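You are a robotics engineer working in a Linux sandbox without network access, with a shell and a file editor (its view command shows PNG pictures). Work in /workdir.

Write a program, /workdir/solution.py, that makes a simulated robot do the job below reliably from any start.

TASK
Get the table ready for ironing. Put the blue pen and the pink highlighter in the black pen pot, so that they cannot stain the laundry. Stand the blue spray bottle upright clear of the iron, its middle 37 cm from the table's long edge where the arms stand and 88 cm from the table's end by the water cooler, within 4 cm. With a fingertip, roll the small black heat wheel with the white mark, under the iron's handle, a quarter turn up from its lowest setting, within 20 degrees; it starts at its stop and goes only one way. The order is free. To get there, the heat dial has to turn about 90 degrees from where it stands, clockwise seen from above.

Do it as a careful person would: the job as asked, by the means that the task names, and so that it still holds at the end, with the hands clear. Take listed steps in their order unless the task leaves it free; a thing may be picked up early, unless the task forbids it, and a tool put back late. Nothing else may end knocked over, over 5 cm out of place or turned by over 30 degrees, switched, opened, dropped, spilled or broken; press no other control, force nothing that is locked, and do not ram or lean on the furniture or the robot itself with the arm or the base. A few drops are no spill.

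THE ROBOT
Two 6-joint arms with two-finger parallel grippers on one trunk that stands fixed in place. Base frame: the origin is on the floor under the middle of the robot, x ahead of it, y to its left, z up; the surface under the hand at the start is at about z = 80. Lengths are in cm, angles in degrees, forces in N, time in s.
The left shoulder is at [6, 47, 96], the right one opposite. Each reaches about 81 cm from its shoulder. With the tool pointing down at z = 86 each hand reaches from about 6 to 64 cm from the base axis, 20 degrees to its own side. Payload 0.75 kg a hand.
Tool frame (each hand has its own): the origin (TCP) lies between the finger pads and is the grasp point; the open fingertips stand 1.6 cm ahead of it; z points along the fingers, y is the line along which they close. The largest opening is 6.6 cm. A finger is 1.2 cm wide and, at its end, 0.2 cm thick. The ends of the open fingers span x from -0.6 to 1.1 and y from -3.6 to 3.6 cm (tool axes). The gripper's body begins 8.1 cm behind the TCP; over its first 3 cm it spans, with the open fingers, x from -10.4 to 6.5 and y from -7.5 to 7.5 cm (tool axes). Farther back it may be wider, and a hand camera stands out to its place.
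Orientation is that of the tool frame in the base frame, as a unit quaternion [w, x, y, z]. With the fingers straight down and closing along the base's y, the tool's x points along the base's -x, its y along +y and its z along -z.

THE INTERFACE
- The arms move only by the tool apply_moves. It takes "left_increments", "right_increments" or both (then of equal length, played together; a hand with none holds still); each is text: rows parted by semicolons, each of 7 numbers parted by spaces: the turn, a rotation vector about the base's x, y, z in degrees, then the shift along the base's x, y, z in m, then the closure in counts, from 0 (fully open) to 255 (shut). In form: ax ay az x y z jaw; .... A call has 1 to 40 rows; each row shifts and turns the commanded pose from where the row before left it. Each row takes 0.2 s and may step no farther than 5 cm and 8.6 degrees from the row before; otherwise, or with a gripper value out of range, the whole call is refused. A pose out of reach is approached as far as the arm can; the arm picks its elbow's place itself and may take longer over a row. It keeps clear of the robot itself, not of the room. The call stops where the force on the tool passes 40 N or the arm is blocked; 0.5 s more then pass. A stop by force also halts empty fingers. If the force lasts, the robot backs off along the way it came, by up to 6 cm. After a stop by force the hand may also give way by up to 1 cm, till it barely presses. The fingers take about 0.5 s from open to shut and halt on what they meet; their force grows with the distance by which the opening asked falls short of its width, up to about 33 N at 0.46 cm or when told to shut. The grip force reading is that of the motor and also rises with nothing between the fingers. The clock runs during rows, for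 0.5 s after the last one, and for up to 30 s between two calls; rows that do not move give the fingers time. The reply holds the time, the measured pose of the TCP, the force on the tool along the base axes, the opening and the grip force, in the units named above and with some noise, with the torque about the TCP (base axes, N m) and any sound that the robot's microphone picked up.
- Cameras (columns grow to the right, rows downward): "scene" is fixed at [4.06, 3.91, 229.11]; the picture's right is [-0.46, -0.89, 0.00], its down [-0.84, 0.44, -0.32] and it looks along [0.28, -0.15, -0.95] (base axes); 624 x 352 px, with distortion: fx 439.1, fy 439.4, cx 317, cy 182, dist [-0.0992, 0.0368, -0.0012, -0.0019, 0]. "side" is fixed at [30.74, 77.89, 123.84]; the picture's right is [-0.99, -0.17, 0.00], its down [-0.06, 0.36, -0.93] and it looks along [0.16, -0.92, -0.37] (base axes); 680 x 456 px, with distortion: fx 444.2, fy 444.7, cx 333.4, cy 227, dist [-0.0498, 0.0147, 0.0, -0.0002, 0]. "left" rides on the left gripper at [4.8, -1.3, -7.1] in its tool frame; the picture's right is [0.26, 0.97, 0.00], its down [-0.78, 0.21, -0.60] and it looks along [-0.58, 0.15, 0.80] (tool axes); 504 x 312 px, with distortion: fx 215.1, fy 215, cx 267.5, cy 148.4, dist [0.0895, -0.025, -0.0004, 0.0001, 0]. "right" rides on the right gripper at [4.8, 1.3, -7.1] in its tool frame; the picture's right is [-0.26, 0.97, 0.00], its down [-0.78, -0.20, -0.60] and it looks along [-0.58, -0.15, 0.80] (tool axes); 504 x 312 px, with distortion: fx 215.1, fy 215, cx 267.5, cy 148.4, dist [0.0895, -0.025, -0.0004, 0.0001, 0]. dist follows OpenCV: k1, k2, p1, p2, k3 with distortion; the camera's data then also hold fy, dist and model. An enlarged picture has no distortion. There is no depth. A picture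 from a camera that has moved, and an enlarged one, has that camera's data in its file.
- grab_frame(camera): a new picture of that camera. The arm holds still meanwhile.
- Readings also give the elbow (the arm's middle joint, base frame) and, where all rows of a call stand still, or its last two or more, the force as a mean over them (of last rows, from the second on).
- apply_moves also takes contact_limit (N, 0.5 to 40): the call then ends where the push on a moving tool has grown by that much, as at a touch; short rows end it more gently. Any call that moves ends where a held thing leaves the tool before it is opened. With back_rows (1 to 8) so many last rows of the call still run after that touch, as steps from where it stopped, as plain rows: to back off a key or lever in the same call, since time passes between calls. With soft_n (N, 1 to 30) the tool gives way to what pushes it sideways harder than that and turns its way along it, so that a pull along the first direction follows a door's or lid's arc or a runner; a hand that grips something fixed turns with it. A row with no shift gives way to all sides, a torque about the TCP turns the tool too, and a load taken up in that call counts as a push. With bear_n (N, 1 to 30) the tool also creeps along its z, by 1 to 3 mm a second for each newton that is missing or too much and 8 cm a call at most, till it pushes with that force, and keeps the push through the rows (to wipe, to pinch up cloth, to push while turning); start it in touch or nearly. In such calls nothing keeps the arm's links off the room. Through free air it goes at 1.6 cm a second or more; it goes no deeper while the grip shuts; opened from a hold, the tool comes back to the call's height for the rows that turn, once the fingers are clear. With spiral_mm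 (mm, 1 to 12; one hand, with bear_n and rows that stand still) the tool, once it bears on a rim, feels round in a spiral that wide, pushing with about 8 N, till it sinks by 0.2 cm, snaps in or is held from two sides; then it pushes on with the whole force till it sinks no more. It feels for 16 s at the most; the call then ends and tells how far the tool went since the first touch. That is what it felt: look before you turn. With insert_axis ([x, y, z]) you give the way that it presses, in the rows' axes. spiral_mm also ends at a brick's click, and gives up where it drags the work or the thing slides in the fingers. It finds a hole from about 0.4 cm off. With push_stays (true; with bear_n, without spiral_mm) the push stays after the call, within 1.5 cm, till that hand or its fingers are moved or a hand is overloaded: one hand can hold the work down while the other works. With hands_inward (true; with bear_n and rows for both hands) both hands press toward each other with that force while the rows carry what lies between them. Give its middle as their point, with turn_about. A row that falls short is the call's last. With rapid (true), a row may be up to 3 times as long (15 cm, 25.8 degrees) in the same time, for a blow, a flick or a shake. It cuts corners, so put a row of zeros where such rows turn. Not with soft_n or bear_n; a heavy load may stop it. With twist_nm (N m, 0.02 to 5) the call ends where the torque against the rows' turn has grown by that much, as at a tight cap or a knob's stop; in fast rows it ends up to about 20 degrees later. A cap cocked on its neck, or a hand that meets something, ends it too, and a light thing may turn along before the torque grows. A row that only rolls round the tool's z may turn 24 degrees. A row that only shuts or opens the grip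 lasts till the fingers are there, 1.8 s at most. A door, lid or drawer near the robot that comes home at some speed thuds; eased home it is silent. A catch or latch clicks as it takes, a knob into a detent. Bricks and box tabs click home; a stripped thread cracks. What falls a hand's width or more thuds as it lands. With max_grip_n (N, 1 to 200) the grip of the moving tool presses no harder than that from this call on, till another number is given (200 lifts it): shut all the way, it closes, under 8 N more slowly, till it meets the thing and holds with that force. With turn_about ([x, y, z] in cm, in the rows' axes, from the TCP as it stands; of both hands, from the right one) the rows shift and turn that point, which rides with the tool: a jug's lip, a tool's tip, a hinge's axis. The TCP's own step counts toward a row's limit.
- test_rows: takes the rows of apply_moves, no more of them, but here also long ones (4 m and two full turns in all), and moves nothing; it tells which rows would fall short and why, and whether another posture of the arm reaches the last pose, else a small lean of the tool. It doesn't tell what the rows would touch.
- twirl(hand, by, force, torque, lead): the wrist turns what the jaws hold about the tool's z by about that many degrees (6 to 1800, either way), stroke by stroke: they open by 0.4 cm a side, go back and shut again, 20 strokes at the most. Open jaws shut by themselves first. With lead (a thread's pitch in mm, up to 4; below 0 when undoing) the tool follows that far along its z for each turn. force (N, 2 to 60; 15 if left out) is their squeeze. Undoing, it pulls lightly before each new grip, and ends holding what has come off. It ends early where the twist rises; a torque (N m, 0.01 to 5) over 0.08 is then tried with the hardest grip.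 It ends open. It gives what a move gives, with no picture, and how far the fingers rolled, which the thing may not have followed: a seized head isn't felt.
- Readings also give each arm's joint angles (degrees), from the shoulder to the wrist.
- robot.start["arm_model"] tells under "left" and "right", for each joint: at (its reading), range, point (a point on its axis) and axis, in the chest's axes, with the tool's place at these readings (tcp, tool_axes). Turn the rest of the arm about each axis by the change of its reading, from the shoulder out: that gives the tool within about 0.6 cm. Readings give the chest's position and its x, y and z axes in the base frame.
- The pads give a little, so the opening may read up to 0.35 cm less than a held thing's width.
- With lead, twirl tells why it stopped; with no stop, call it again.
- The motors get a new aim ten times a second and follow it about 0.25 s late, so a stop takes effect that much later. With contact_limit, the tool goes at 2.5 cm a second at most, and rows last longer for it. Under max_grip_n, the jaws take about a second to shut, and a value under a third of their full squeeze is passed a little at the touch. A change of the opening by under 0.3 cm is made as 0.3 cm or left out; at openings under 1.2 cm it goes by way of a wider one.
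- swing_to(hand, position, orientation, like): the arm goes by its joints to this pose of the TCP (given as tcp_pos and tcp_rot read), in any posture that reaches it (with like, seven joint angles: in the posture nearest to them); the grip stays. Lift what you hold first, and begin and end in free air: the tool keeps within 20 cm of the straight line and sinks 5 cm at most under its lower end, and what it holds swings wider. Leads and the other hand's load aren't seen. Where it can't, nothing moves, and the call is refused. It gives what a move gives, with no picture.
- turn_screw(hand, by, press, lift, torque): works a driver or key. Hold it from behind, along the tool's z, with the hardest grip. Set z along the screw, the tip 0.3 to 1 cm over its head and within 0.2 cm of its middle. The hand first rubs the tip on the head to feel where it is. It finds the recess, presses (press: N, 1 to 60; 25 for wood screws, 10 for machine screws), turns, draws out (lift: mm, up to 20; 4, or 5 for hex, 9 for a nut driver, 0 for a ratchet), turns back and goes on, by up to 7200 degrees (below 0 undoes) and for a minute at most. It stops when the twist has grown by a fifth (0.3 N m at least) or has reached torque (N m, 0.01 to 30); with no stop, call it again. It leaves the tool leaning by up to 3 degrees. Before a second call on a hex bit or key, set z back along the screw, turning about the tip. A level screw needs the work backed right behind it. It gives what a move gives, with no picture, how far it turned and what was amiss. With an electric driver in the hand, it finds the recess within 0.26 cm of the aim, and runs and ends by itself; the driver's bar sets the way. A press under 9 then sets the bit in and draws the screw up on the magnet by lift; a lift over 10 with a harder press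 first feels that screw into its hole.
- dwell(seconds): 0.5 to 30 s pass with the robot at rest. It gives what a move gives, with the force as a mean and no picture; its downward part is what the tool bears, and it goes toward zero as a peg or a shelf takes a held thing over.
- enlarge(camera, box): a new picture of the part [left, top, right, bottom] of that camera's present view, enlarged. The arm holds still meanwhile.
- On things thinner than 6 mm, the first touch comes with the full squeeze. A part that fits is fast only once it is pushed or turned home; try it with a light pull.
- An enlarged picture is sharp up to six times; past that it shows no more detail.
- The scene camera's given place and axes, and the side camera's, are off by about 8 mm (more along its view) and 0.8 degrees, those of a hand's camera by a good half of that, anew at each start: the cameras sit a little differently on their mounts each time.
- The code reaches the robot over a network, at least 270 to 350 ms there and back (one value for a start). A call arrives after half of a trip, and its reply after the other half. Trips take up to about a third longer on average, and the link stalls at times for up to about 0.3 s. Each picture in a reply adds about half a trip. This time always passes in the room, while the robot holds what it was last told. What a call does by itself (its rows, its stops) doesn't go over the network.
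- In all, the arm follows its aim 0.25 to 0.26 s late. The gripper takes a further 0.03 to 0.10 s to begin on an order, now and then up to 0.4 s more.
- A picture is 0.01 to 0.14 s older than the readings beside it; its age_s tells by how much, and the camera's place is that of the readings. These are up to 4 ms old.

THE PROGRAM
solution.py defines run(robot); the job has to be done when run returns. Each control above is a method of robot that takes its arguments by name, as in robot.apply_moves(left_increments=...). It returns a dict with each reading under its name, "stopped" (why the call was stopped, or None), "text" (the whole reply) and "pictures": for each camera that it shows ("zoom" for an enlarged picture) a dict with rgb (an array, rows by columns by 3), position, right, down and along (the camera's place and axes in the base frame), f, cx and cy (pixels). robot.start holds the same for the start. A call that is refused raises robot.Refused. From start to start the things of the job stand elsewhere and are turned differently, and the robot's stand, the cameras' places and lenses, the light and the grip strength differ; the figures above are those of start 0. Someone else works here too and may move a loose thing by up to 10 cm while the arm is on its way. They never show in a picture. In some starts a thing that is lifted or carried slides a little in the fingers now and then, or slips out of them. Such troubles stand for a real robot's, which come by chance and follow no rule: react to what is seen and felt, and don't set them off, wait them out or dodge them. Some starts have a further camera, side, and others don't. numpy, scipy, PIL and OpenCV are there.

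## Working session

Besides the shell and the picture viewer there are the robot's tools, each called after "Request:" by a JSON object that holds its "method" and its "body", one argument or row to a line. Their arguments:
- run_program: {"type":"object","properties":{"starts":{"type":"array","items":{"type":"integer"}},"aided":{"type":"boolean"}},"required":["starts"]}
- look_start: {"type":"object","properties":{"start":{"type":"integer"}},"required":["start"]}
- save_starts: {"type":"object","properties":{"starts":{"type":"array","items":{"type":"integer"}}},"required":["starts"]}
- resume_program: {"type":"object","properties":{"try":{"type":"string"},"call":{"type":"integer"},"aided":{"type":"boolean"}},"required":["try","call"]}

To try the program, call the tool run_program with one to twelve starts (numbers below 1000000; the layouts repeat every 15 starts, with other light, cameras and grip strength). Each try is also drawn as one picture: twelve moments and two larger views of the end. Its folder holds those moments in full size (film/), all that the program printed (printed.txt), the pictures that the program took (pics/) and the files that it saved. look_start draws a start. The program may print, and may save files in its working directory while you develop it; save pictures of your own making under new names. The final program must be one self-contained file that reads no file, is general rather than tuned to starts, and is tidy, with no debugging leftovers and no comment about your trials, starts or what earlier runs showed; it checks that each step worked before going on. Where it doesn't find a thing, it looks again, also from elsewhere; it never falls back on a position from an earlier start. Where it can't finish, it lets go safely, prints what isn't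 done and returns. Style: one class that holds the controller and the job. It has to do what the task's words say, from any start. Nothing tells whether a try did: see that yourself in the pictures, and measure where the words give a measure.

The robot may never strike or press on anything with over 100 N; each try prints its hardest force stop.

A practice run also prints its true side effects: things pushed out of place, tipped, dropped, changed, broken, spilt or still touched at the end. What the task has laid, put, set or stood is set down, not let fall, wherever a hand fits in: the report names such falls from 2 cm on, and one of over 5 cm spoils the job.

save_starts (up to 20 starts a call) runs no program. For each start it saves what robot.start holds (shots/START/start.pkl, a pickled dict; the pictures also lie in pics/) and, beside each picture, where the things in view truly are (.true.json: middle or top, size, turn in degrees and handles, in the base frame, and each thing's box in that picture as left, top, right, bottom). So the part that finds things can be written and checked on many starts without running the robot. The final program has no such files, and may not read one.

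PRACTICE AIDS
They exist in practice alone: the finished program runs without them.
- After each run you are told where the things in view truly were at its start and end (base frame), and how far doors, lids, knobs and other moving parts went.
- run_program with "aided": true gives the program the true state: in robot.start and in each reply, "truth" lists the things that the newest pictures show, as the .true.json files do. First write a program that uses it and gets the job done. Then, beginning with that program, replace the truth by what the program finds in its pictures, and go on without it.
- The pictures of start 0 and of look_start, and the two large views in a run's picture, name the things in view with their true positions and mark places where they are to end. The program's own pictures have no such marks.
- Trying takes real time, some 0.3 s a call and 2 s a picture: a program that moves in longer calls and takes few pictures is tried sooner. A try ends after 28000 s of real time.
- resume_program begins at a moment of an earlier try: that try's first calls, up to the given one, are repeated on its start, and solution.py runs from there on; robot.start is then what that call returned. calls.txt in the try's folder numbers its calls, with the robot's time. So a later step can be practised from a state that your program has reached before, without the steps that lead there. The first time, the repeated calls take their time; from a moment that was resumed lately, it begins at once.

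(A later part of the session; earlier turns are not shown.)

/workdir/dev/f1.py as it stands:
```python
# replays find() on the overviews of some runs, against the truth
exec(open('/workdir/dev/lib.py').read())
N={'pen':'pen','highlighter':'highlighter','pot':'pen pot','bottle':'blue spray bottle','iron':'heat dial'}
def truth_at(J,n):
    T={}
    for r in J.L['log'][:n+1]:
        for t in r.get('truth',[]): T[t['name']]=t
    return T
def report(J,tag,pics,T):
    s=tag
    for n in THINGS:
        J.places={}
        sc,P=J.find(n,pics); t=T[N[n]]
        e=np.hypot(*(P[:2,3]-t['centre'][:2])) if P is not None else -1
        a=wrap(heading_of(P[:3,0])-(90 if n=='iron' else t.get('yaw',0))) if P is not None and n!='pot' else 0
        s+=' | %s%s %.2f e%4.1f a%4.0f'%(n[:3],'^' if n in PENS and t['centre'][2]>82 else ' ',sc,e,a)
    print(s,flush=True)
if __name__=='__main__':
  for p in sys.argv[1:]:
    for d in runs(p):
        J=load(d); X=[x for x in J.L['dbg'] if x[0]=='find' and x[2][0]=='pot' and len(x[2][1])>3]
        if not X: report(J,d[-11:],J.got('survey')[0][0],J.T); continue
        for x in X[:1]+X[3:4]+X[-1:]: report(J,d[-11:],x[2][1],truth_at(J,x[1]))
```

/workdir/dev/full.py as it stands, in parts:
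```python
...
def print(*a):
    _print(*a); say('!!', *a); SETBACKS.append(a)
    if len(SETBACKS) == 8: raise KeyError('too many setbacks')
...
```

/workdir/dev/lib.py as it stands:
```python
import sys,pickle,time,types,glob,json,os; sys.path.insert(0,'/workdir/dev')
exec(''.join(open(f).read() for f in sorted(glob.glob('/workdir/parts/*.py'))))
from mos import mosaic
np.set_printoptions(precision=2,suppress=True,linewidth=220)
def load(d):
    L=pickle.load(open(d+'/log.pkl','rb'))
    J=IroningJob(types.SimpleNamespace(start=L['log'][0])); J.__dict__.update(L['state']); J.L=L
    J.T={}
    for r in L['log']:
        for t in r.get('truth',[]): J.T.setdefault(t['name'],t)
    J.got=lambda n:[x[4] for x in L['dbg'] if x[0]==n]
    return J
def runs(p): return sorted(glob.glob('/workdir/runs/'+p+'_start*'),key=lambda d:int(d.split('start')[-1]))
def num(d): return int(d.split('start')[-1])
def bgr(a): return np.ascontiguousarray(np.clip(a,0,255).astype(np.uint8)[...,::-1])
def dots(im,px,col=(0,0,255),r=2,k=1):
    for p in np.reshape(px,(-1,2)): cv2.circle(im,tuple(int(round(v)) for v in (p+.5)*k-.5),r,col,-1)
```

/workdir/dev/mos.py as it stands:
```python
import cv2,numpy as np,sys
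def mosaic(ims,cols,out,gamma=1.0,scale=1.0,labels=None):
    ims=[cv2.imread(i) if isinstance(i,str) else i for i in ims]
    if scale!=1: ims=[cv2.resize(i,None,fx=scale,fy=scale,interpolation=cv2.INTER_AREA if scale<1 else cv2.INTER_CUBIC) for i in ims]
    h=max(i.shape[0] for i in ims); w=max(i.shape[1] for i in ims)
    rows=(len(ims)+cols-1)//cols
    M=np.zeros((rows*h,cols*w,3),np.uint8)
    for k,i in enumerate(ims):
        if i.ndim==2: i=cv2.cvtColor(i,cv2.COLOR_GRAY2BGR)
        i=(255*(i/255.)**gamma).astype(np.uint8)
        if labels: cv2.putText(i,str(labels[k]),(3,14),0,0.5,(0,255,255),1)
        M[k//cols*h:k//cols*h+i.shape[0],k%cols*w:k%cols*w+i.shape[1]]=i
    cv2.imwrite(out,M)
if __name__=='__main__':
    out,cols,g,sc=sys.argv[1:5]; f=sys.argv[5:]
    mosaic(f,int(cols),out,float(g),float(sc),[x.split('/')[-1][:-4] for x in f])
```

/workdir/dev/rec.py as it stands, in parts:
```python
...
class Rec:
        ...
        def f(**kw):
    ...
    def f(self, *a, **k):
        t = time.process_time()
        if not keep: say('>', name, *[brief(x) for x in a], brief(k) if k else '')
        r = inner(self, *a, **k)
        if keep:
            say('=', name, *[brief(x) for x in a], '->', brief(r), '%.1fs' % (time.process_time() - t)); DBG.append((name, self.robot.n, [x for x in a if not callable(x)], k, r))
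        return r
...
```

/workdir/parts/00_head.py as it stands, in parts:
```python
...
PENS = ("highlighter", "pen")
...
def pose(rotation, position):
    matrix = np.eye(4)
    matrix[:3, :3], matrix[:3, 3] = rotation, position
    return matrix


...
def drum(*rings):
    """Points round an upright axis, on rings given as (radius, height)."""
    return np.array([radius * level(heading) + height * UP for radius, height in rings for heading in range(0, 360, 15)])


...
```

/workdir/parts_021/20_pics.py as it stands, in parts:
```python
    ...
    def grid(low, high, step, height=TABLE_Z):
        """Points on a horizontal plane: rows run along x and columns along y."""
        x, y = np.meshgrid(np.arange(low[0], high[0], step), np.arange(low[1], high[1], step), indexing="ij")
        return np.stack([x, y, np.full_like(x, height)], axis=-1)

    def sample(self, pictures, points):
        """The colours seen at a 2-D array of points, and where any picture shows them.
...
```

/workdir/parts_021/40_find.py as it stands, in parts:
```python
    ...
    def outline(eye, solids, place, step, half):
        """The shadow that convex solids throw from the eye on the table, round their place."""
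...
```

View /workdir/v/a.png

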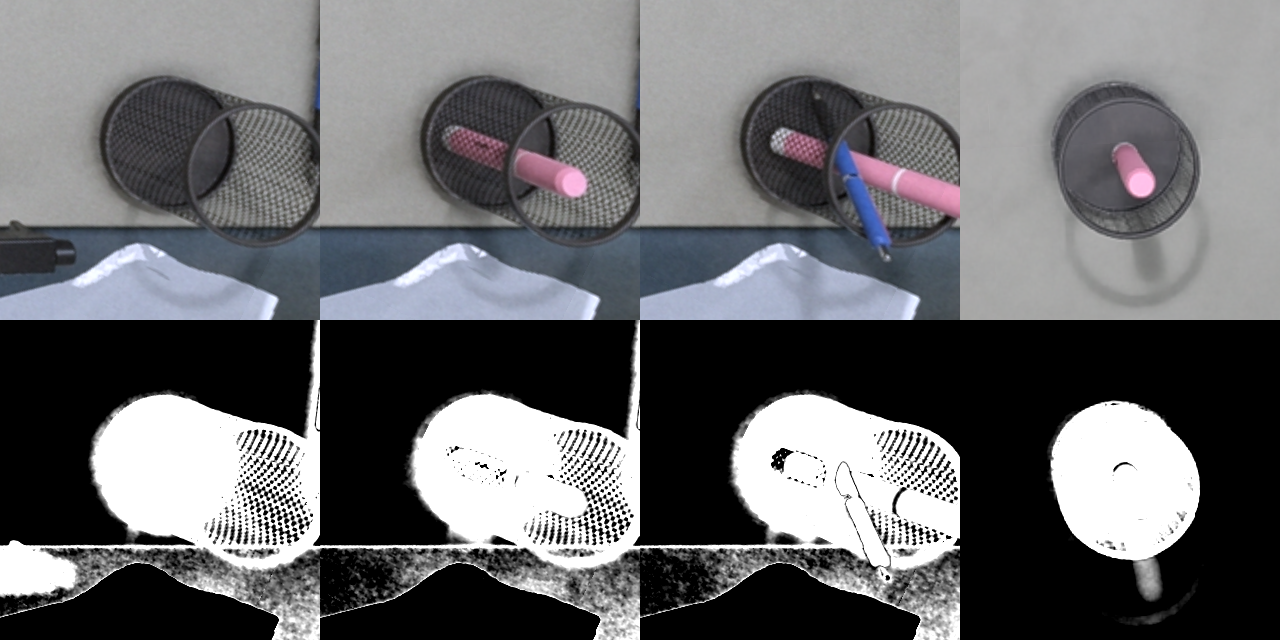

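```bash
cd /workdir; cat > dev/d5.py <<'E'
# cache of pot overviews
exec(open('/workdir/dev/f1.py').read().split("if __name__")[0])
C=[]
for p in sys.argv[1:]:
  for d in runs(p):
    J=load(d); D=[x for x in J.L['dbg'] if x[0]=='find' and x[2][0]=='pot']; O=[x for x in D if len(x[2][1])>3]; G=[x for x in D if len(x[2][1])==2]
    T0=truth_at(J,O[0][1]); f={x[2][0]:x[4][1] for x in J.L['dbg'] if x[0]=='find' and x[1]==O[0][1]}
    off=np.mean([f[n][:2,3]-T0[n]['centre'][:2] for n in PENS],axis=0)
    for x in [O[0],O[len(O)//2],O[-1]]+G[3::3]:
        C.append((d[-11:],x[1],x[2][1],np.r_[truth_at(J,x[1])['pen pot']['centre'][:2]+off,80]))
pickle.dump(C,open('/workdir/v/pots.pkl','wb')); print(len(C))
E
python dev/d5.py 021 022 023; cat > dev/d6.py <<'E'
exec(open('/workdir/dev/lib.py').read())
C=pickle.load(open('/workdir/v/pots.pkl','rb')); J=load(runs('023')[0]); seen=set()
def st(col):
    r,g,b=np.log(col+.03).T; return 'r%5.2f b%5.2f l%5.2f'%(np.median(r-g),np.median(b-g),np.median((r+g+b)/3)) if len(col) else ' '*20
for d,n,pics,c in C:
    if d in seen: continue
    seen.add(d); eye=pics[-1]['pose'][:3,3]; P=pose(np.eye(3),c); g=J.grid(c-14,c+14.05,.1)
    whole=J.outline(eye,[drum((3.5,0),(3.5,9.8))],P,.1,140)>0; base=J.outline(eye,[drum((3.5,0),(3.5,.4))],P,.1,140)>0; big=J.outline(eye,[drum((4.3,0),(4.3,.4))],P,.1,140)>0
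    col,_=J.sample(pics,g); op,_=J.sample([dict(p,rgb=cv2.morphologyEx(p['rgb'],cv2.MORPH_OPEN,np.ones((4,4)))) for p in pics],g)
    x0=J.edge[0,3] if 0 else 0; pad=(np.log(col.mean(2)+.03)<-.4)&(g[...,0]>c[0]+7)&~ndimage.binary_dilation(whole,iterations=10)
    print(d,eye[:2].round(),'base',st(col[base]),'| mesh',st(col[whole&~big]),'| open',st(op[whole&~big]),'| pad',st(op[pad]))
E
python dev/d6.py
```

```text
239
/021_start4 [ 37. -57.] base r 0.00 b 0.06 l-0.81 | mesh r-0.00 b-0.00 l-0.35 | open r-0.02 b-0.10 l-1.20 | pad r-0.15 b 0.15 l-0.69
/021_start5 [ 34. -25.] base r 0.00 b 0.06 l-0.62 | mesh r-0.01 b-0.00 l-0.33 | open r-0.01 b-0.01 l-0.40 | pad r-0.15 b 0.14 l-0.69
/021_start6 [33.  6.] base r 0.01 b 0.06 l-0.46 | mesh r-0.00 b 0.00 l-0.47 | open r 0.01 b-0.01 l-0.60 | pad                     
/021_start7 [ 40. -40.] base r 0.01 b 0.06 l-0.59 | mesh r-0.00 b-0.00 l-0.29 | open r 0.04 b-0.08 l-0.74 | pad r-0.15 b 0.16 l-0.71
/021_start8 [35. 23.] base r 0.01 b 0.05 l-0.39 | mesh r 0.01 b-0.01 l-0.38 | open r 0.01 b-0.03 l-0.54 | pad r-0.16 b 0.15 l-0.61
/021_start9 [ 40. -47.] base r 0.01 b 0.07 l-0.69 | mesh r-0.00 b-0.01 l-0.29 | open r 0.00 b-0.05 l-0.57 | pad r-0.15 b 0.15 l-0.73
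021_start10 [ 19. -35.] base r 0.00 b 0.07 l-0.74 | mesh r-0.01 b-0.00 l-0.28 | open r-0.02 b-0.01 l-0.44 | pad r-0.18 b 0.16 l-0.74
021_start11 [32. 11.] base r 0.01 b 0.05 l-0.56 | mesh r-0.00 b-0.00 l-0.45 | open r-0.01 b-0.01 l-0.60 | pad r-0.12 b 0.10 l-0.74
021_start12 [32. -7.] base r 0.01 b 0.06 l-0.56 | mesh r-0.00 b-0.01 l-0.36 | open r 0.00 b-0.02 l-0.47 | pad r-0.15 b 0.14 l-0.67
021_start13 [ 39. -16.] base r 0.01 b 0.06 l-0.50 | mesh r-0.00 b-0.00 l-0.32 | open r 0.00 b-0.02 l-0.49 | pad r-0.01 b 0.05 l-1.00
021_start14 [ 31. -12.] base r 0.00 b 0.06 l-0.64 | mesh r-0.01 b-0.00 l-0.38 | open r-0.02 b-0.02 l-0.54 | pad r-0.16 b 0.14 l-0.71
/022_start6 [33.  6.] base r 0.01 b 0.06 l-0.46 | mesh r-0.00 b 0.00 l-0.52 | open r 0.01 b-0.01 l-0.61 | pad                     
/022_start7 [ 40. -40.] base r 0.01 b 0.06 l-0.59 | mesh r-0.00 b-0.00 l-0.30 | open r 0.03 b-0.08 l-0.78 | pad r-0.15 b 0.16 l-0.71
/022_start8 [35. 23.] base r 0.01 b 0.05 l-0.39 | mesh r 0.01 b-0.01 l-0.39 | open r 0.01 b-0.03 l-0.53 | pad r-0.16 b 0.15 l-0.61
022_start13 [ 39. -16.] base r 0.01 b 0.06 l-0.50 | mesh r-0.00 b-0.01 l-0.32 | open r 0.00 b-0.03 l-0.49 | pad r-0.01 b 0.06 l-1.00
022_start15 [ 36. -25.] base r-0.00 b 0.06 l-0.71 | mesh r-0.01 b-0.00 l-0.35 | open r-0.01 b-0.02 l-0.54 | pad r-0.16 b 0.13 l-0.67
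022_start16 [ 21. -48.] base r 0.01 b 0.06 l-0.84 | mesh r-0.00 b-0.01 l-0.33 | open r-0.04 b-0.06 l-0.91 | pad r-0.16 b 0.15 l-0.90
022_start17 [20.  5.] base r 0.01 b 0.05 l-0.56 | mesh r-0.01 b-0.00 l-0.40 | open r-0.01 b-0.01 l-0.43 | pad r-0.16 b 0.16 l-0.64
022_start18 [28. 20.] base r 0.02 b 0.05 l-0.50 | mesh r 0.00 b-0.01 l-0.39 | open r-0.00 b-0.02 l-0.45 | pad r-0.15 b 0.14 l-0.67
022_start19 [ 43. -44.] base r-0.00 b 0.07 l-0.67 | mesh r-0.01 b-0.01 l-0.33 | open r-0.01 b-0.05 l-0.77 | pad r-0.16 b 0.16 l-0.71
022_start20 [ 25. -37.] base r 0.00 b 0.06 l-0.82 | mesh r-0.01 b-0.01 l-0.31 | open r-0.02 b-0.02 l-0.45 | pad r-0.15 b 0.13 l-0.69
022_start22 [38.  8.] base r 0.01 b 0.05 l-0.40 | mesh r-0.00 b 0.00 l-0.36 | open r-0.00 b 0.00 l-0.45 | pad r-0.18 b 0.18 l-0.72
022_start29 [ 29. -28.] base r-0.00 b 0.07 l-0.80 | mesh r-0.01 b-0.00 l-0.36 | open r-0.03 b-0.03 l-0.69 | pad r-0.16 b 0.14 l-0.70
/023_start6 [33.  6.] base r 0.01 b 0.06 l-0.46 | mesh r-0.00 b-0.00 l-0.50 | open r 0.01 b-0.02 l-0.63 | pad                     
023_start21 [ 38. -23.] base r 0.00 b 0.06 l-0.58 | mesh r-0.01 b-0.01 l-0.33 | open r-0.01 b-0.03 l-0.49 | pad r-0.08 b 0.08 l-0.38
023_start23 [ 28. -59.] base r-0.00 b 0.07 l-0.83 | mesh r-0.01 b-0.00 l-0.32 | open r-0.04 b-0.01 l-0.72 | pad r-0.09 b 0.12 l-0.71
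023_start24 [31. -7.] base r 0.01 b 0.06 l-0.50 | mesh r-0.01 b 0.00 l-0.39 | open r-0.01 b 0.00 l-0.49 | pad r-0.16 b 0.16 l-0.73
023_start25 [ 39. -25.] base r 0.00 b 0.07 l-0.55 | mesh r-0.00 b 0.00 l-0.31 | open r-0.01 b-0.04 l-0.81 | pad r-0.06 b 0.11 l-1.01
023_start26 [ 25. -52.] base r 0.01 b 0.05 l-0.95 | mesh r-0.00 b-0.01 l-0.39 | open r 0.01 b-0.06 l-0.70 | pad r-0.10 b 0.08 l-0.73
023_start27 [ 39. -22.] base r-0.00 b 0.07 l-0.63 | mesh r-0.00 b-0.01 l-0.35 | open r 0.00 b-0.05 l-0.62 | pad r-0.15 b 0.14 l-0.66
023_start28 [ 19. -31.] base r 0.01 b 0.06 l-0.80 | mesh r-0.00 b-0.01 l-0.30 | open r 0.00 b-0.03 l-0.56 | pad r-0.14 b 0.13 l-0.80
023_start30 [ 30. -18.] base r 0.01 b 0.06 l-0.71 | mesh r-0.00 b-0.01 l-0.36 | open r 0.00 b-0.04 l-0.62 | pad r-0.15 b 0.13 l-0.65
023_start31 [ 17. -29.] base r 0.01 b 0.05 l-0.75 | mesh r-0.00 b-0.01 l-0.35 | open r-0.00 b-0.02 l-0.47 | pad r-0.15 b 0.15 l-0.77
023_start32 [ 6. -6.] base r 0.01 b 0.06 l-0.73 | mesh r-0.00 b-0.00 l-0.33 | open r 0.00 b-0.01 l-0.40 | pad r-0.16 b 0.16 l-0.62
023_start33 [ 35. -38.] base r 0.01 b 0.06 l-0.84 | mesh r-0.00 b-0.01 l-0.36 | open r 0.01 b-0.04 l-0.57 | pad r-0.14 b 0.13 l-0.69
```

```bash
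cd /workdir; ls; wc -l parts/*.py; cat parts/00_head.py
```

```text
dev
mk.sh
parts
parts_021
pics
runs
shots
solution.py
start0
summ.py
v
  226 parts/00_head.py
   81 parts/10_kin.py
  118 parts/15_move.py
  112 parts/20_pics.py
  100 parts/30_cal.py
   32 parts/35_survey.py
   57 parts/40_find.py
   47 parts/45_table.py
  114 parts/50_watch.py
  145 parts/55_plan.py
  125 parts/60_carry.py
   81 parts/65_wheel.py
   55 parts/70_main.py
    4 parts/99_run.py
 1297 total
"""Get the table ready for ironing.

Lengths are in cm and angles in degrees, in the robot's base frame. A pose is a
4 x 4 matrix. The readings and the cameras' given places are a few degrees off,
so the program first calibrates them against each other; all poses after that
are the corrected ones.
"""
import itertools
from collections import Counter

import cv2
import numpy as np
from scipy import ndimage
from scipy.optimize import least_squares
from scipy.spatial import ConvexHull
from scipy.spatial.transform import Rotation

HANDS = ("left", "right")
JOINTS = [0, 1, 3, 4, 5, 6]  # the third of the seven readings is no joint
INWARD = {"left": -1.0, "right": 1.0}  # sign of a heading toward the other arm
UP = np.array([0.0, 0.0, 1.0])
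STILL = (np.zeros(3), np.zeros(3))  # a step that neither turns nor shifts
STRAIGHT_ELBOW = 55.0
TABLE_Z = 80.0

BOTTLE_FROM_EDGE, BOTTLE_FROM_END, BOTTLE_WITHIN = 37.0, 88.0, 2.8
WHEEL_TURN, WHEEL_WITHIN = 90.0, 14.0
WHEEL_PITCH, SHORTEST_STROKE, LONGEST_STROKE = 32.0, 8.0, 46.0
PENS = ("highlighter", "pen")
THINGS = ("pot", "bottle", "iron", *PENS)
TRIES = 7
DETOUR_COST = 3.0
CARRY_HEIGHT = 4.5
LONGEST_SLIDE = 3.3  # a load that bears higher than this stands on something
LANE = 2.5  # how far from the pot's middle the second pen reaches, to pass the first
SURE = 0.38  # the score from which a match is believed
SHADOW = 0.55  # an arm's shadow may score nearly this much as the pot
GLIMPSE = 0.14  # the score that confirms a thing where it is expected
ROOMY = 6.0  # a gap that is as good as any wider one

FULL_OPENING = 6.6
TIP_Z = 1.6  # the fingertips, ahead of the TCP
TIP_CORNERS = np.array([[0.85, -3.3, TIP_Z], [0.85, 3.3, TIP_Z]])  # of the open fingers, on the camera's side
HIGH_CORNER = np.array([0.85, 0.0, TIP_Z])  # of the shut fingers, on the camera's side
LOW_CORNER = np.array([-0.35, 0.0, TIP_Z])  # of the shut fingers, on the other side

WORK_AREA = (np.array([16.0, -52.0]), np.array([84.0, 56.0]))

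# Postures: radius from the shoulder, heading, height, pitch and roll.
PARKED = (27, -35, 112, 90, 0)
SURVEY = [(36, 30, 110, 90, 0), (48, 40, 106, 85, 75), (62, 25, 107, 35, 160), (40, 35, 106, 80, -80),
          (56, 40, 107, 45, -160), (64, 20, 107, 40, -160)]
SEARCH = [(46, 40, 112, 85, 0), (56, 30, 112, 65, 160), (50, 65, 112, 70, 160)]
END_VIEWS = [(52, -55, 106, 75, 0), (60, -55, 104, 25, -160), (58, -70, 108, 60, 0)]


def pose(rotation, position):
    matrix = np.eye(4)
    matrix[:3, :3], matrix[:3, 3] = rotation, position
    return matrix


def turn(vector):
    """The rotation matrix of a rotation vector in degrees."""
    return cv2.Rodrigues(np.radians(np.asarray(vector, float)))[0]


def apply(matrix, points):
    return np.asarray(points) @ matrix[:3, :3].T + matrix[:3, 3]


def shifted(matrix, shift):
    return pose(matrix[:3, :3], matrix[:3, 3] + shift)


def spin_between(start, end):
    """The rotation vector that turns one pose's axes into another's."""
    return Rotation.from_matrix(end[:3, :3] @ start[:3, :3].T).as_rotvec(degrees=True)


def between(start, end, share):
    return pose(turn(share * spin_between(start, end)) @ start[:3, :3], (start + share * (end - start))[:3, 3])


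def unit(vector):
    return vector / np.linalg.norm(vector, axis=-1, keepdims=True)


def level(heading):
    """The horizontal unit vector with this heading."""
    return np.array([np.cos(np.radians(heading)), np.sin(np.radians(heading)), 0.0])


def heading_of(vector):
    return np.degrees(np.arctan2(vector[1], vector[0]))


def wrap(angle):
    return (angle + 180.0) % 360.0 - 180.0


def aim(heading, pitch, roll=0.0):
    """A tool orientation; with no roll its camera is below or behind the fingers."""
    return turn([0, 0, heading]) @ turn([0, 90.0 + pitch, 0]) @ turn([0, 0, roll])


def box(x, y, z):
    """The corners of a box with these ranges."""
    return np.array(list(itertools.product(x, y, z)), float)


def drum(*rings):
    """Points round an upright axis, on rings given as (radius, height)."""
    return np.array([radius * level(heading) + height * UP for radius, height in rings for heading in range(0, 360, 15)])


def rod(start, end, radius, height):
    """Points round the ends of a cylinder that lies along x."""
    return drum((radius, start), (radius, end))[:, ::-1] + height * UP


def skin(solids):
    """Points spread all over convex solids."""
    points = np.vstack([np.linspace(solid[:, None], solid, 7).reshape(-1, 3) for solid in solids])
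    return points[np.unique(np.round(points / 0.7), axis=0, return_index=True)[1]]


def gripper(opening):
    """The gripper's convex parts in its tool frame: fingers, rail, plate, camera, weight and motor."""
    inner = opening / 2
    finger = np.vstack([box((-0.35, 0.85), (inner, inner + 0.3), (TIP_Z,)),
                        box((-2.45, 2.95), (inner, inner + 2.5), (-8.1, -4.5))])
    return [finger, finger * [1, -1, 1], box((-2, 2), (-7.5, 7.5), (-10.5, -8.1)),
            box((-3.1, 3.1), (-5.2, 5.2), (-10.5, -8.1)), box((3, 6.7), (-2.6, 2.6), (-10, -6.8)),
            box((-10.4, -5), (-2.3, 2.3), (-13, -9.3)), box((-5, 3), (-3, 3), (-24, -10.5))]


def tints(colours):
    """How surely, from 0 to 1, each balanced colour is of each kind."""
    r, g, b = np.moveaxis(np.log(colours + 0.03), -1, 0)
    red, blue, light = r - g, b - g, (r + g + b) / 3

    def surely(*margins):
        return np.clip(0.5 + np.min(margins, axis=0) / 0.1, 0, 1).astype(np.float32)

    pink = surely(red - 0.16, 0.9 - red, blue + 0.02, light + 0.9)
    ink = surely(blue - 0.39, 0.05 - red, b + 0.8)
    neutral = surely(red + 0.13, 0.3 - red, 0.35 - blue, blue + 0.3)
    return {
        "pink": pink,
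        "ink": ink,
        "aqua": surely(-red - 0.14, blue - 0.04, 0.5 - blue, blue - red + b / 2 - 0.22),
        "black": np.minimum(neutral, surely((-light - 0.5) / 9)),
        "mesh or pen": np.max([np.minimum(neutral, surely((-light - 0.25) / 2)), pink, ink], axis=0),
        "slate": surely(-light - 0.12, light + 1.6, red + 0.09, 0.2 - red, blue + 0.2),
        "white": surely(b - 0.13, 0.16 - abs(red)),
        "yellow": surely(-blue - 0.5, light + 0.6),
        "wood": surely(red - 0.14, -blue - 0.08),
        "grey": surely(0.09 - abs(red), 0.08 - abs(blue), light + 0.45, 0.18 - light),
        "pad": surely(-red - 0.13, 0.42 - blue, -b - 0.15),
    }


# Each thing's convex parts by colour, with their weights in a match. A thing's frame stands on
# the table; x points to the pen's tip, the highlighter's white end, the nozzle or the iron's tip.
POT_RADIUS, POT_HEIGHT, POT_FLOOR = 4.0, 9.8, 0.5
WHEEL_HEIGHT, WHEEL_RADIUS, MARK_RADIUS = 6.5, 2.0, 1.15
HEAD_HEIGHT = 17.1
HALF_LENGTH = {"pen": 7.1, "highlighter": 6.1}
GRIP_AT = {"pen": 4.6, "highlighter": 4.4}  # from the middle
THICKNESS = {"pen": 1.0, "highlighter": 1.7, "bottle": 1.8}  # where the fingers hold it
IRON_SOLE = np.array([[x, side * y, z] for x, y in ((8.1, 0), (4, 3), (-2, 5.1), (-10.8, 5))
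                      for side in (-1, 1) for z in (4.0, 5.2)])
SHAPES = {
    "pen": [("ink", 0.75, [rod(-6.6, 2.0, 0.5, 0.5)]), ("black", 0.25, [rod(2.0, 5.7, 0.5, 0.5)])],
    "highlighter": [("pink", 0.9, [rod(-6.1, 5.1, 0.85, 0.85)]), ("white", 0.1, [rod(5.1, 6.1, 0.75, 0.85)])],
    "pot": [("mesh or pen", 1.0, [drum((3.9, 0), (POT_RADIUS, POT_HEIGHT))])],
    "bottle": [("aqua", 0.5, [drum((3.7, 1), (3.7, 4), (2.7, 7)), drum((2.7, 7), (3.5, 10), (3.1, 11.8), (1.6, 13.4))]),
               ("black", 0.5, [box((-2.6, 3.3), (-0.9, 0.9), (16.3, 17.9)), rod(3.3, 4.6, 0.65, 17.2),
                               drum((1.5, 13.4), (1.5, 15))])],
    "iron": [("slate", 0.8, [IRON_SOLE, box((-12.8, -8.8), (-3.1, 3.1), (5, 8.3)), rod(-8, 5.2, 1.6, 13.2)]),
             ("yellow", 0.2, [rod(-16.5, -13.5, 0.65, 6)])],
}


def solids_of(name):
    return [solid for _, _, solids in SHAPES[name] for solid in solids]


def in_pot(place):
    """Only in the pot does a thing stand tilted."""
    return place[2, 2] < 0.9


def other_hand(hand):
    return HANDS[1 - HANDS.index(hand)]


def cost_of(option):
    return option[0]


class Setback(Exception):
    """A step did not work out."""


class IroningJob:
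    """Controls both arms and does the job."""

    def __init__(self, robot):
        self.robot = robot
        self.readings = robot.start
        self.arms = {hand: self.arm_at_zero(hand) for hand in HANDS}
        self.joint_error = {hand: np.zeros(6) for hand in HANDS}
        self.camera_error = {camera: np.zeros(6) for camera in HANDS + ("scene",)}
        self.opening = {hand: FULL_OPENING for hand in HANDS}
        self.finger_mask = {}
        self.reference = None
        self.edge = self.goal = None
        self.places, self.obstacles, self.potted = {}, {}, set()
        self.held = {}
        self.first_mark = self.mark = None
        self.press = 1.8  # how far the fingertip is aimed into the wheel's rim
        self.mounts = {hand: self.picture(hand, robot.start) for hand in HANDS}
        for hand, mount in self.mounts.items():
            mount["pose"] = np.linalg.inv(self.read_tool(hand)) @ mount["given"]
```

```bash
cd /workdir; cat parts/20_pics.py parts/40_find.py parts/50_watch.py
```

```text
    # --------------------------------------------------------------- pictures

    def picture(self, camera, reply):
        """A reply's picture with its lens, its given pose and the arm's readings."""
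        given = reply["pictures"].get("zoom") or reply["pictures"][camera]
        axes = np.stack([given["right"], given["down"], given["along"]], axis=1)
        picture = {
            "camera": camera,
            "rgb": np.asarray(given["rgb"]),
            "lens": np.array([[given["f"], 0, given["cx"]], [0, given.get("fy", given["f"]), given["cy"]], [0, 0, 1.0]]),
            "dist": np.asarray(given.get("dist", np.zeros(5)), float),
            "given": pose(Rotation.from_matrix(axes).as_matrix(), given["position"]),
        }
        if camera in HANDS:
            picture["angles"] = self.read_angles(camera)
        picture["pose"] = self.camera_pose(picture, self.camera_error, self.joint_error)
        if camera == "scene":
            picture["clear"] = ~self.arms_mask(picture)
        elif camera in self.finger_mask and self.opening[camera] == FULL_OPENING:
            picture["clear"] = ~self.finger_mask[camera]
        picture["gain"] = np.ones(3)
        if self.reference:
            picture["gain"] = self.gain(picture)
        return picture

    def arms_mask(self, picture):
        """The pixels of a scene picture that the arms and their loads may cover."""
        mask = np.zeros(picture["rgb"].shape[:2], np.uint8)
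        joint = drum((4.5, -4), (4.5, 4))
        for hand in HANDS:
            tool, elbow = self.tool(hand), joint + self.readings[hand + "_elbow"]
            solids = [apply(tool, solid) for solid in gripper(self.width(hand)) + self.load(hand)]
            solids += [np.vstack([elbow, joint + end]) for end in (self.shoulder(hand), apply(tool, -20 * UP))]
            for solid in solids:
                cv2.fillConvexPoly(mask, cv2.convexHull(self.project(picture, solid).astype(np.int32)), 1)
        return ndimage.binary_dilation(mask, iterations=int(picture["lens"][0, 0] / 250) + 1)

    def gain(self, picture):
        """The factors that give a picture the reference's colours, with the table's grey at 1."""
        points = self.grid(*WORK_AREA, 0.7)
        (own, seen), (wanted, known) = self.sample([picture], points), self.sample([self.reference], points)
        both = seen & known
        if both.sum() < 200:
            return np.full(3, 1 / np.percentile(picture["rgb"], 75))
        both &= own.sum(axis=2) >= np.percentile(own.sum(axis=2)[both], 60)
        return np.median(wanted[both] / (own[both] + 1), axis=0)

    def camera_pose(self, picture, camera_error, joint_error):
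        camera = picture["camera"]
        mounted = picture["given"] @ pose(turn(camera_error[camera][:3]), camera_error[camera][3:])
        if camera in HANDS:
            return self.correction(camera, picture["angles"], joint_error[camera]) @ mounted
        return mounted

    def look(self, camera):
        return self.picture(camera, self.robot.grab_frame(camera=camera))

    def zoom(self, camera, centre, times):
        """An enlarged picture round a pixel of the camera's plain picture."""
        size = np.array(self.robot.start["pictures"][camera]["rgb"].shape[1::-1])
        half = size / (2 * times)
        centre = np.clip(centre, half, size - half)
        box = [int(round(edge)) for edge in np.r_[centre - half, centre + half]]
        return self.picture(camera, self.robot.enlarge(camera=camera, box=box))

    @staticmethod
    def project(picture, points):
        """The pixels that show these points; far outside for points out of view."""
        local = apply(np.linalg.inv(picture["pose"]), points)
        flat = local[..., :2] / np.maximum(local[..., 2:], 1e-3)
        x, y = flat[..., 0], flat[..., 1]
        k1, k2, p1, p2, _ = picture["dist"]
        r2 = np.minimum(x * x + y * y, 2.5)
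        gain = 1 + k1 * r2 + k2 * r2 * r2
        bent = np.stack([x * gain + 2 * p1 * x * y + p2 * (r2 + 2 * x * x),
                         y * gain + p1 * (r2 + 2 * y * y) + 2 * p2 * x * y], axis=-1)
        return np.clip(bent * np.diag(picture["lens"])[:2] + picture["lens"][:2, 2], -1e4, 1e4)

    @staticmethod
    def rays(picture, pixels):
        """The directions, in the camera's axes, in which these pixels look."""
        flat = cv2.undistortPoints(np.asarray(pixels, float).reshape(-1, 1, 2), picture["lens"], picture["dist"])
        return np.c_[flat[:, 0], np.ones(len(flat))]

    @staticmethod
    def meet(camera_pose, rays, height=TABLE_Z):
        """Where rays of a camera meet a horizontal plane."""
        rays = rays @ camera_pose[:3, :3].T
        return camera_pose[:3, 3] + rays * (height - camera_pose[2, 3]) / rays[..., 2:]

    @staticmethod
    def grid(low, high, step, height=TABLE_Z):
        """Points on a horizontal plane: rows run along x and columns along y."""
        x, y = np.meshgrid(np.arange(low[0], high[0], step), np.arange(low[1], high[1], step), indexing="ij")
        return np.stack([x, y, np.full_like(x, height)], axis=-1)

    def sample(self, pictures, points):
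        """The colours seen at a 2-D array of points, and where any picture shows them.

        Later pictures go before earlier ones.
        """
        colours = np.zeros(points.shape, np.float32)
        seen = np.zeros(points.shape[:2], bool)
        for picture in pictures:
            pixels = self.project(picture, points).astype(np.float32)
            clear = picture.get("clear", np.ones(picture["rgb"].shape[:2], bool))
            shown = cv2.remap(clear.astype(np.float32), pixels, None, cv2.INTER_LINEAR) > 0.99
            colours[shown] = cv2.remap(picture["rgb"].astype(np.float32), pixels, None, cv2.INTER_LINEAR)[shown]
            colours[shown] *= picture["gain"]
            seen |= shown
        return colours, seen

    # --------------------------------------------------------- finding things

    @staticmethod
    def outline(eye, solids, place, step, half):
        """The shadow that convex solids throw from the eye on the table, round their place."""
        shadow = np.zeros((2 * half + 1, 2 * half + 1), np.uint8)
        for solid in solids:
            rays = apply(place, solid) - eye
            cast = eye + rays * (TABLE_Z - eye[2]) / np.minimum(rays[:, 2:], -1.0)
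            pixels = ((cast - place[:3, 3])[:, 1::-1] / step + half) * 16
            cv2.fillConvexPoly(shadow, cv2.convexHull(pixels.round().astype(np.int32)), 1, shift=4)
        return shadow.astype(np.float32)

    def fit_shape(self, name, pictures, centre, headings, reach, step):
        """Slide a thing's outline over the pictures; gives the best score, up to 1, and place."""
        eye = pictures[-1]["pose"][:3, 3]
        corners = np.vstack(solids_of(name))
        growth = (eye[2] - TABLE_Z) / (eye[2] - TABLE_Z - corners[:, 2].max())
        size = np.linalg.norm(corners[:, :2], axis=1).max() * growth + np.linalg.norm((centre - eye)[:2]) * (growth - 1)
        half, slide = int((size + 1.5) / step), int(reach / step)
        span = (half + slide) * step
        colours, seen = self.sample(pictures, self.grid(centre - span, centre + span + step / 2, step))
        kinds = tints(colours)
        margin = cv2.getStructuringElement(cv2.MORPH_ELLIPSE, (2 * round(0.8 / step) + 1,) * 2)
        best = (-1.0, None)
        for heading in headings:
            place, score, hidden = pose(turn(heading * UP), centre), 0.0, 0.0
            for kind, weight, solids in reversed(SHAPES[name]):
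                inside = self.outline(eye, solids, place, step, half)
                around = (cv2.dilate(inside, margin) - inside) * (1 - hidden)
                inside, hidden = inside * (1 - hidden), np.maximum(hidden, inside)
                template = inside / (inside.sum() + 1) - around / (around.sum() + 1)
                score = score + weight * cv2.matchTemplate((kinds[kind] - 0.5) * seen, template, cv2.TM_CCORR)
            cell = np.unravel_index(score.argmax(), score.shape)
            if score[cell] > best[0]:
                best = (score[cell], shifted(place, np.r_[(np.array(cell) - slide) * step, 0]))
        return best

    def find(self, name, pictures, area=WORK_AREA):
        """The score and place of the best match for a thing within an area."""
        eye = pictures[-1]["pose"][:3, 3]
        kind, _, solids = SHAPES[name][0]
        points = self.grid(*area, 0.3, TABLE_Z + np.vstack(solids)[:, 2].mean())
        colours, seen = self.sample(pictures, points)
        shown = tints(colours)[kind] * seen
        blur = 3.0 + np.ptp(np.vstack(solids)[:, 1])
        blobs = ndimage.gaussian_filter(shown, blur) - ndimage.gaussian_filter(shown, 2 * blur)
        peaks = (blobs == ndimage.maximum_filter(blobs, 15)) & (blobs > 0.02)
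        spots = points[peaks][np.argsort(-blobs[peaks])[:6]]
        headings = [0] if name == "pot" else range(0, 360, 9)
        fits = [self.fit_shape(name, pictures, np.r_[spot[:2], TABLE_Z], headings, 6.0, 0.25) for spot in spots]
        if not fits:
            return 0.0, None
        _, place = max(fits, key=lambda fit: fit[0])
        headings = [0] if name == "pot" else heading_of(place[:3, 0]) + np.r_[-6:7:1.5, 174:187:1.5]
        return self.fit_shape(name, pictures, place[:3, 3], headings, 1.6, 0.1)

    def find_in_pot(self, name, pictures):
        """The length of a pen that shows in the pot, and its place as it leans from the floor to the rim."""
        pot, radius = self.places["pot"][:3, 3], THICKNESS[name] / 2
        inner = POT_RADIUS - 0.3 - radius
        kind, _, (solid,) = SHAPES[name][0]
        axis = np.linspace([solid[:, 0].min(), 0, radius], [solid[:, 0].max(), 0, radius], 40)
        places, doubts = [], []
        for heading, skew, side in itertools.product(range(0, 360, 8), range(-40, 41, 10), (0, 180)):
            foot = (POT_FLOOR + radius / 2) * UP - inner * level(heading + skew)
            slope = unit(POT_HEIGHT * UP + inner * level(heading - skew) - foot)
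            rotation = aim(heading, -90 - np.degrees(np.arcsin(slope[2]))) @ turn(side * UP)
            places.append(pose(rotation, pot + foot + HALF_LENGTH[name] * slope - radius * rotation[:, 2]))
            doubts.append(abs(skew) / 100)
        points = np.array([apply(place, axis) for place in places])
        colours, seen = self.sample(pictures, points)
        shown = tints(colours)[kind] * seen
        lengths = np.linalg.norm(np.cross(points[:, -1] - points[:, 0], unit(pictures[-1]["pose"][:3, 3] - pot)), axis=1)
        best = np.argmax((shown - 0.25 * seen).mean(axis=1) * lengths - doubts)
        return shown[best].mean() * lengths[best], places[best]

    # ---------------------------------------------------- keeping track of things

    def set_place(self, name, place):
        """Note where a thing is; all that lies under its parts counts as taken."""
        self.places[name], self.obstacles[name] = place, []
        for solid in solids_of(name):
            corners = apply(place, solid)
            corners = np.vstack([corners, corners * [1, 1, 0]])
            faces = np.unique(ConvexHull(corners).equations.round(3), axis=0)
            self.obstacles[name].append((corners.min(axis=0) - ROOMY, corners.max(axis=0) + ROOMY, faces))

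    def forget(self, name):
        self.places.pop(name, None)
        self.potted.discard(name)

    def glance(self, point):
        """The scene camera's pictures of the whole table and of what lies round a point."""
        plain = self.look("scene")
        return [plain, self.zoom("scene", self.project(plain, point), 3)]

    def crosses_pot(self, name, place):
        """Whether a pen that lay at this place would pass through the pot."""
        if name not in PENS or "pot" not in self.places:
            return False
        along, across, _ = apply(np.linalg.inv(place), self.places["pot"][:3, 3])
        return np.hypot(max(abs(along) - HALF_LENGTH[name], 0), across) < POT_RADIUS - 0.5

    def spot(self, name, pictures):
        """Look for a thing on the table, and for a pen also in the pot.

        From the scene camera, a pen that lies behind the pot may seem to be in it.
        """
        credible = pictures[-1]["camera"] in HANDS or (name in self.places and in_pot(self.places[name]))
        self.forget(name)
        score, place = self.find(name, pictures)
        if score > SURE and not self.crosses_pot(name, place):
            self.set_place(name, place)
        elif name in PENS and "pot" in self.places and credible:
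            length, place = self.find_in_pot(name, pictures)
            if length > 1.0:
                self.set_place(name, place)
                self.potted.add(name)

    def disturbed(self, point, target):
        """Whether the scene camera, past a working arm, shows a thing moved or the target's place empty."""
        pictures = self.glance(point)
        for name in set(self.places) - self.potted:
            place = self.places[name]
            centre, heading = place[:3, 3], heading_of(place[:3, 0])
            here, _ = self.fit_shape(name, pictures, centre, [heading - 4, heading, heading + 4], 1.3, 0.15)
            score, found = self.find(name, pictures, (centre - 18, centre + 18))
            if (score > max(SHADOW if name == "pot" else SURE, here + 0.12)
                    and 1.5 < np.linalg.norm(found[:3, 3] - centre) < 13 and not self.crosses_pot(name, found)):
                self.set_place(name, found)
                return True
            _, shown = self.sample(pictures, apply(place, skin(solids_of(name)))[None])
            if name == target and shown.mean() > 0.75 and here < GLIMPSE:
                return True
        return False

    def observe(self):
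        """Find all things with the arms out of the way; the hands look for those that are hidden."""
        wanted = [name for name in THINGS if name not in [held for held, _ in self.held.values()]]
        if "bottle" not in wanted:  # parking would tilt it
            return
        for hand in HANDS:
            self.park(hand)
        overview = self.overview()
        for name in wanted:
            self.spot(name, overview)
        for hand in HANDS:
            for posture in SEARCH:
                missing = [name for name in wanted if name not in self.places]
                if missing and hand not in self.held:
                    self.opening[hand] = FULL_OPENING
                    self.travel(hand, self.posture(hand, *posture))
                    view = [self.look(hand)]
                    for name in missing:
                        self.spot(name, view)
            self.park(hand)

    def find_goal(self):
        """Measure the bottle's goal from the table's long edge and from its end."""
        self.edge = self.find_long_edge(self.overview())
        if self.edge is None:
            raise Setback("the table's long edge is not found")
        for posture in END_VIEWS:
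            self.travel("left", self.posture("left", *posture))
            end = self.find_end(self.look("left"), self.edge)
            if end is not None:
                self.goal = apply(self.edge, [BOTTLE_FROM_EDGE, end - BOTTLE_FROM_END, 0])
                return
        raise Setback("the table's end is not found")
```

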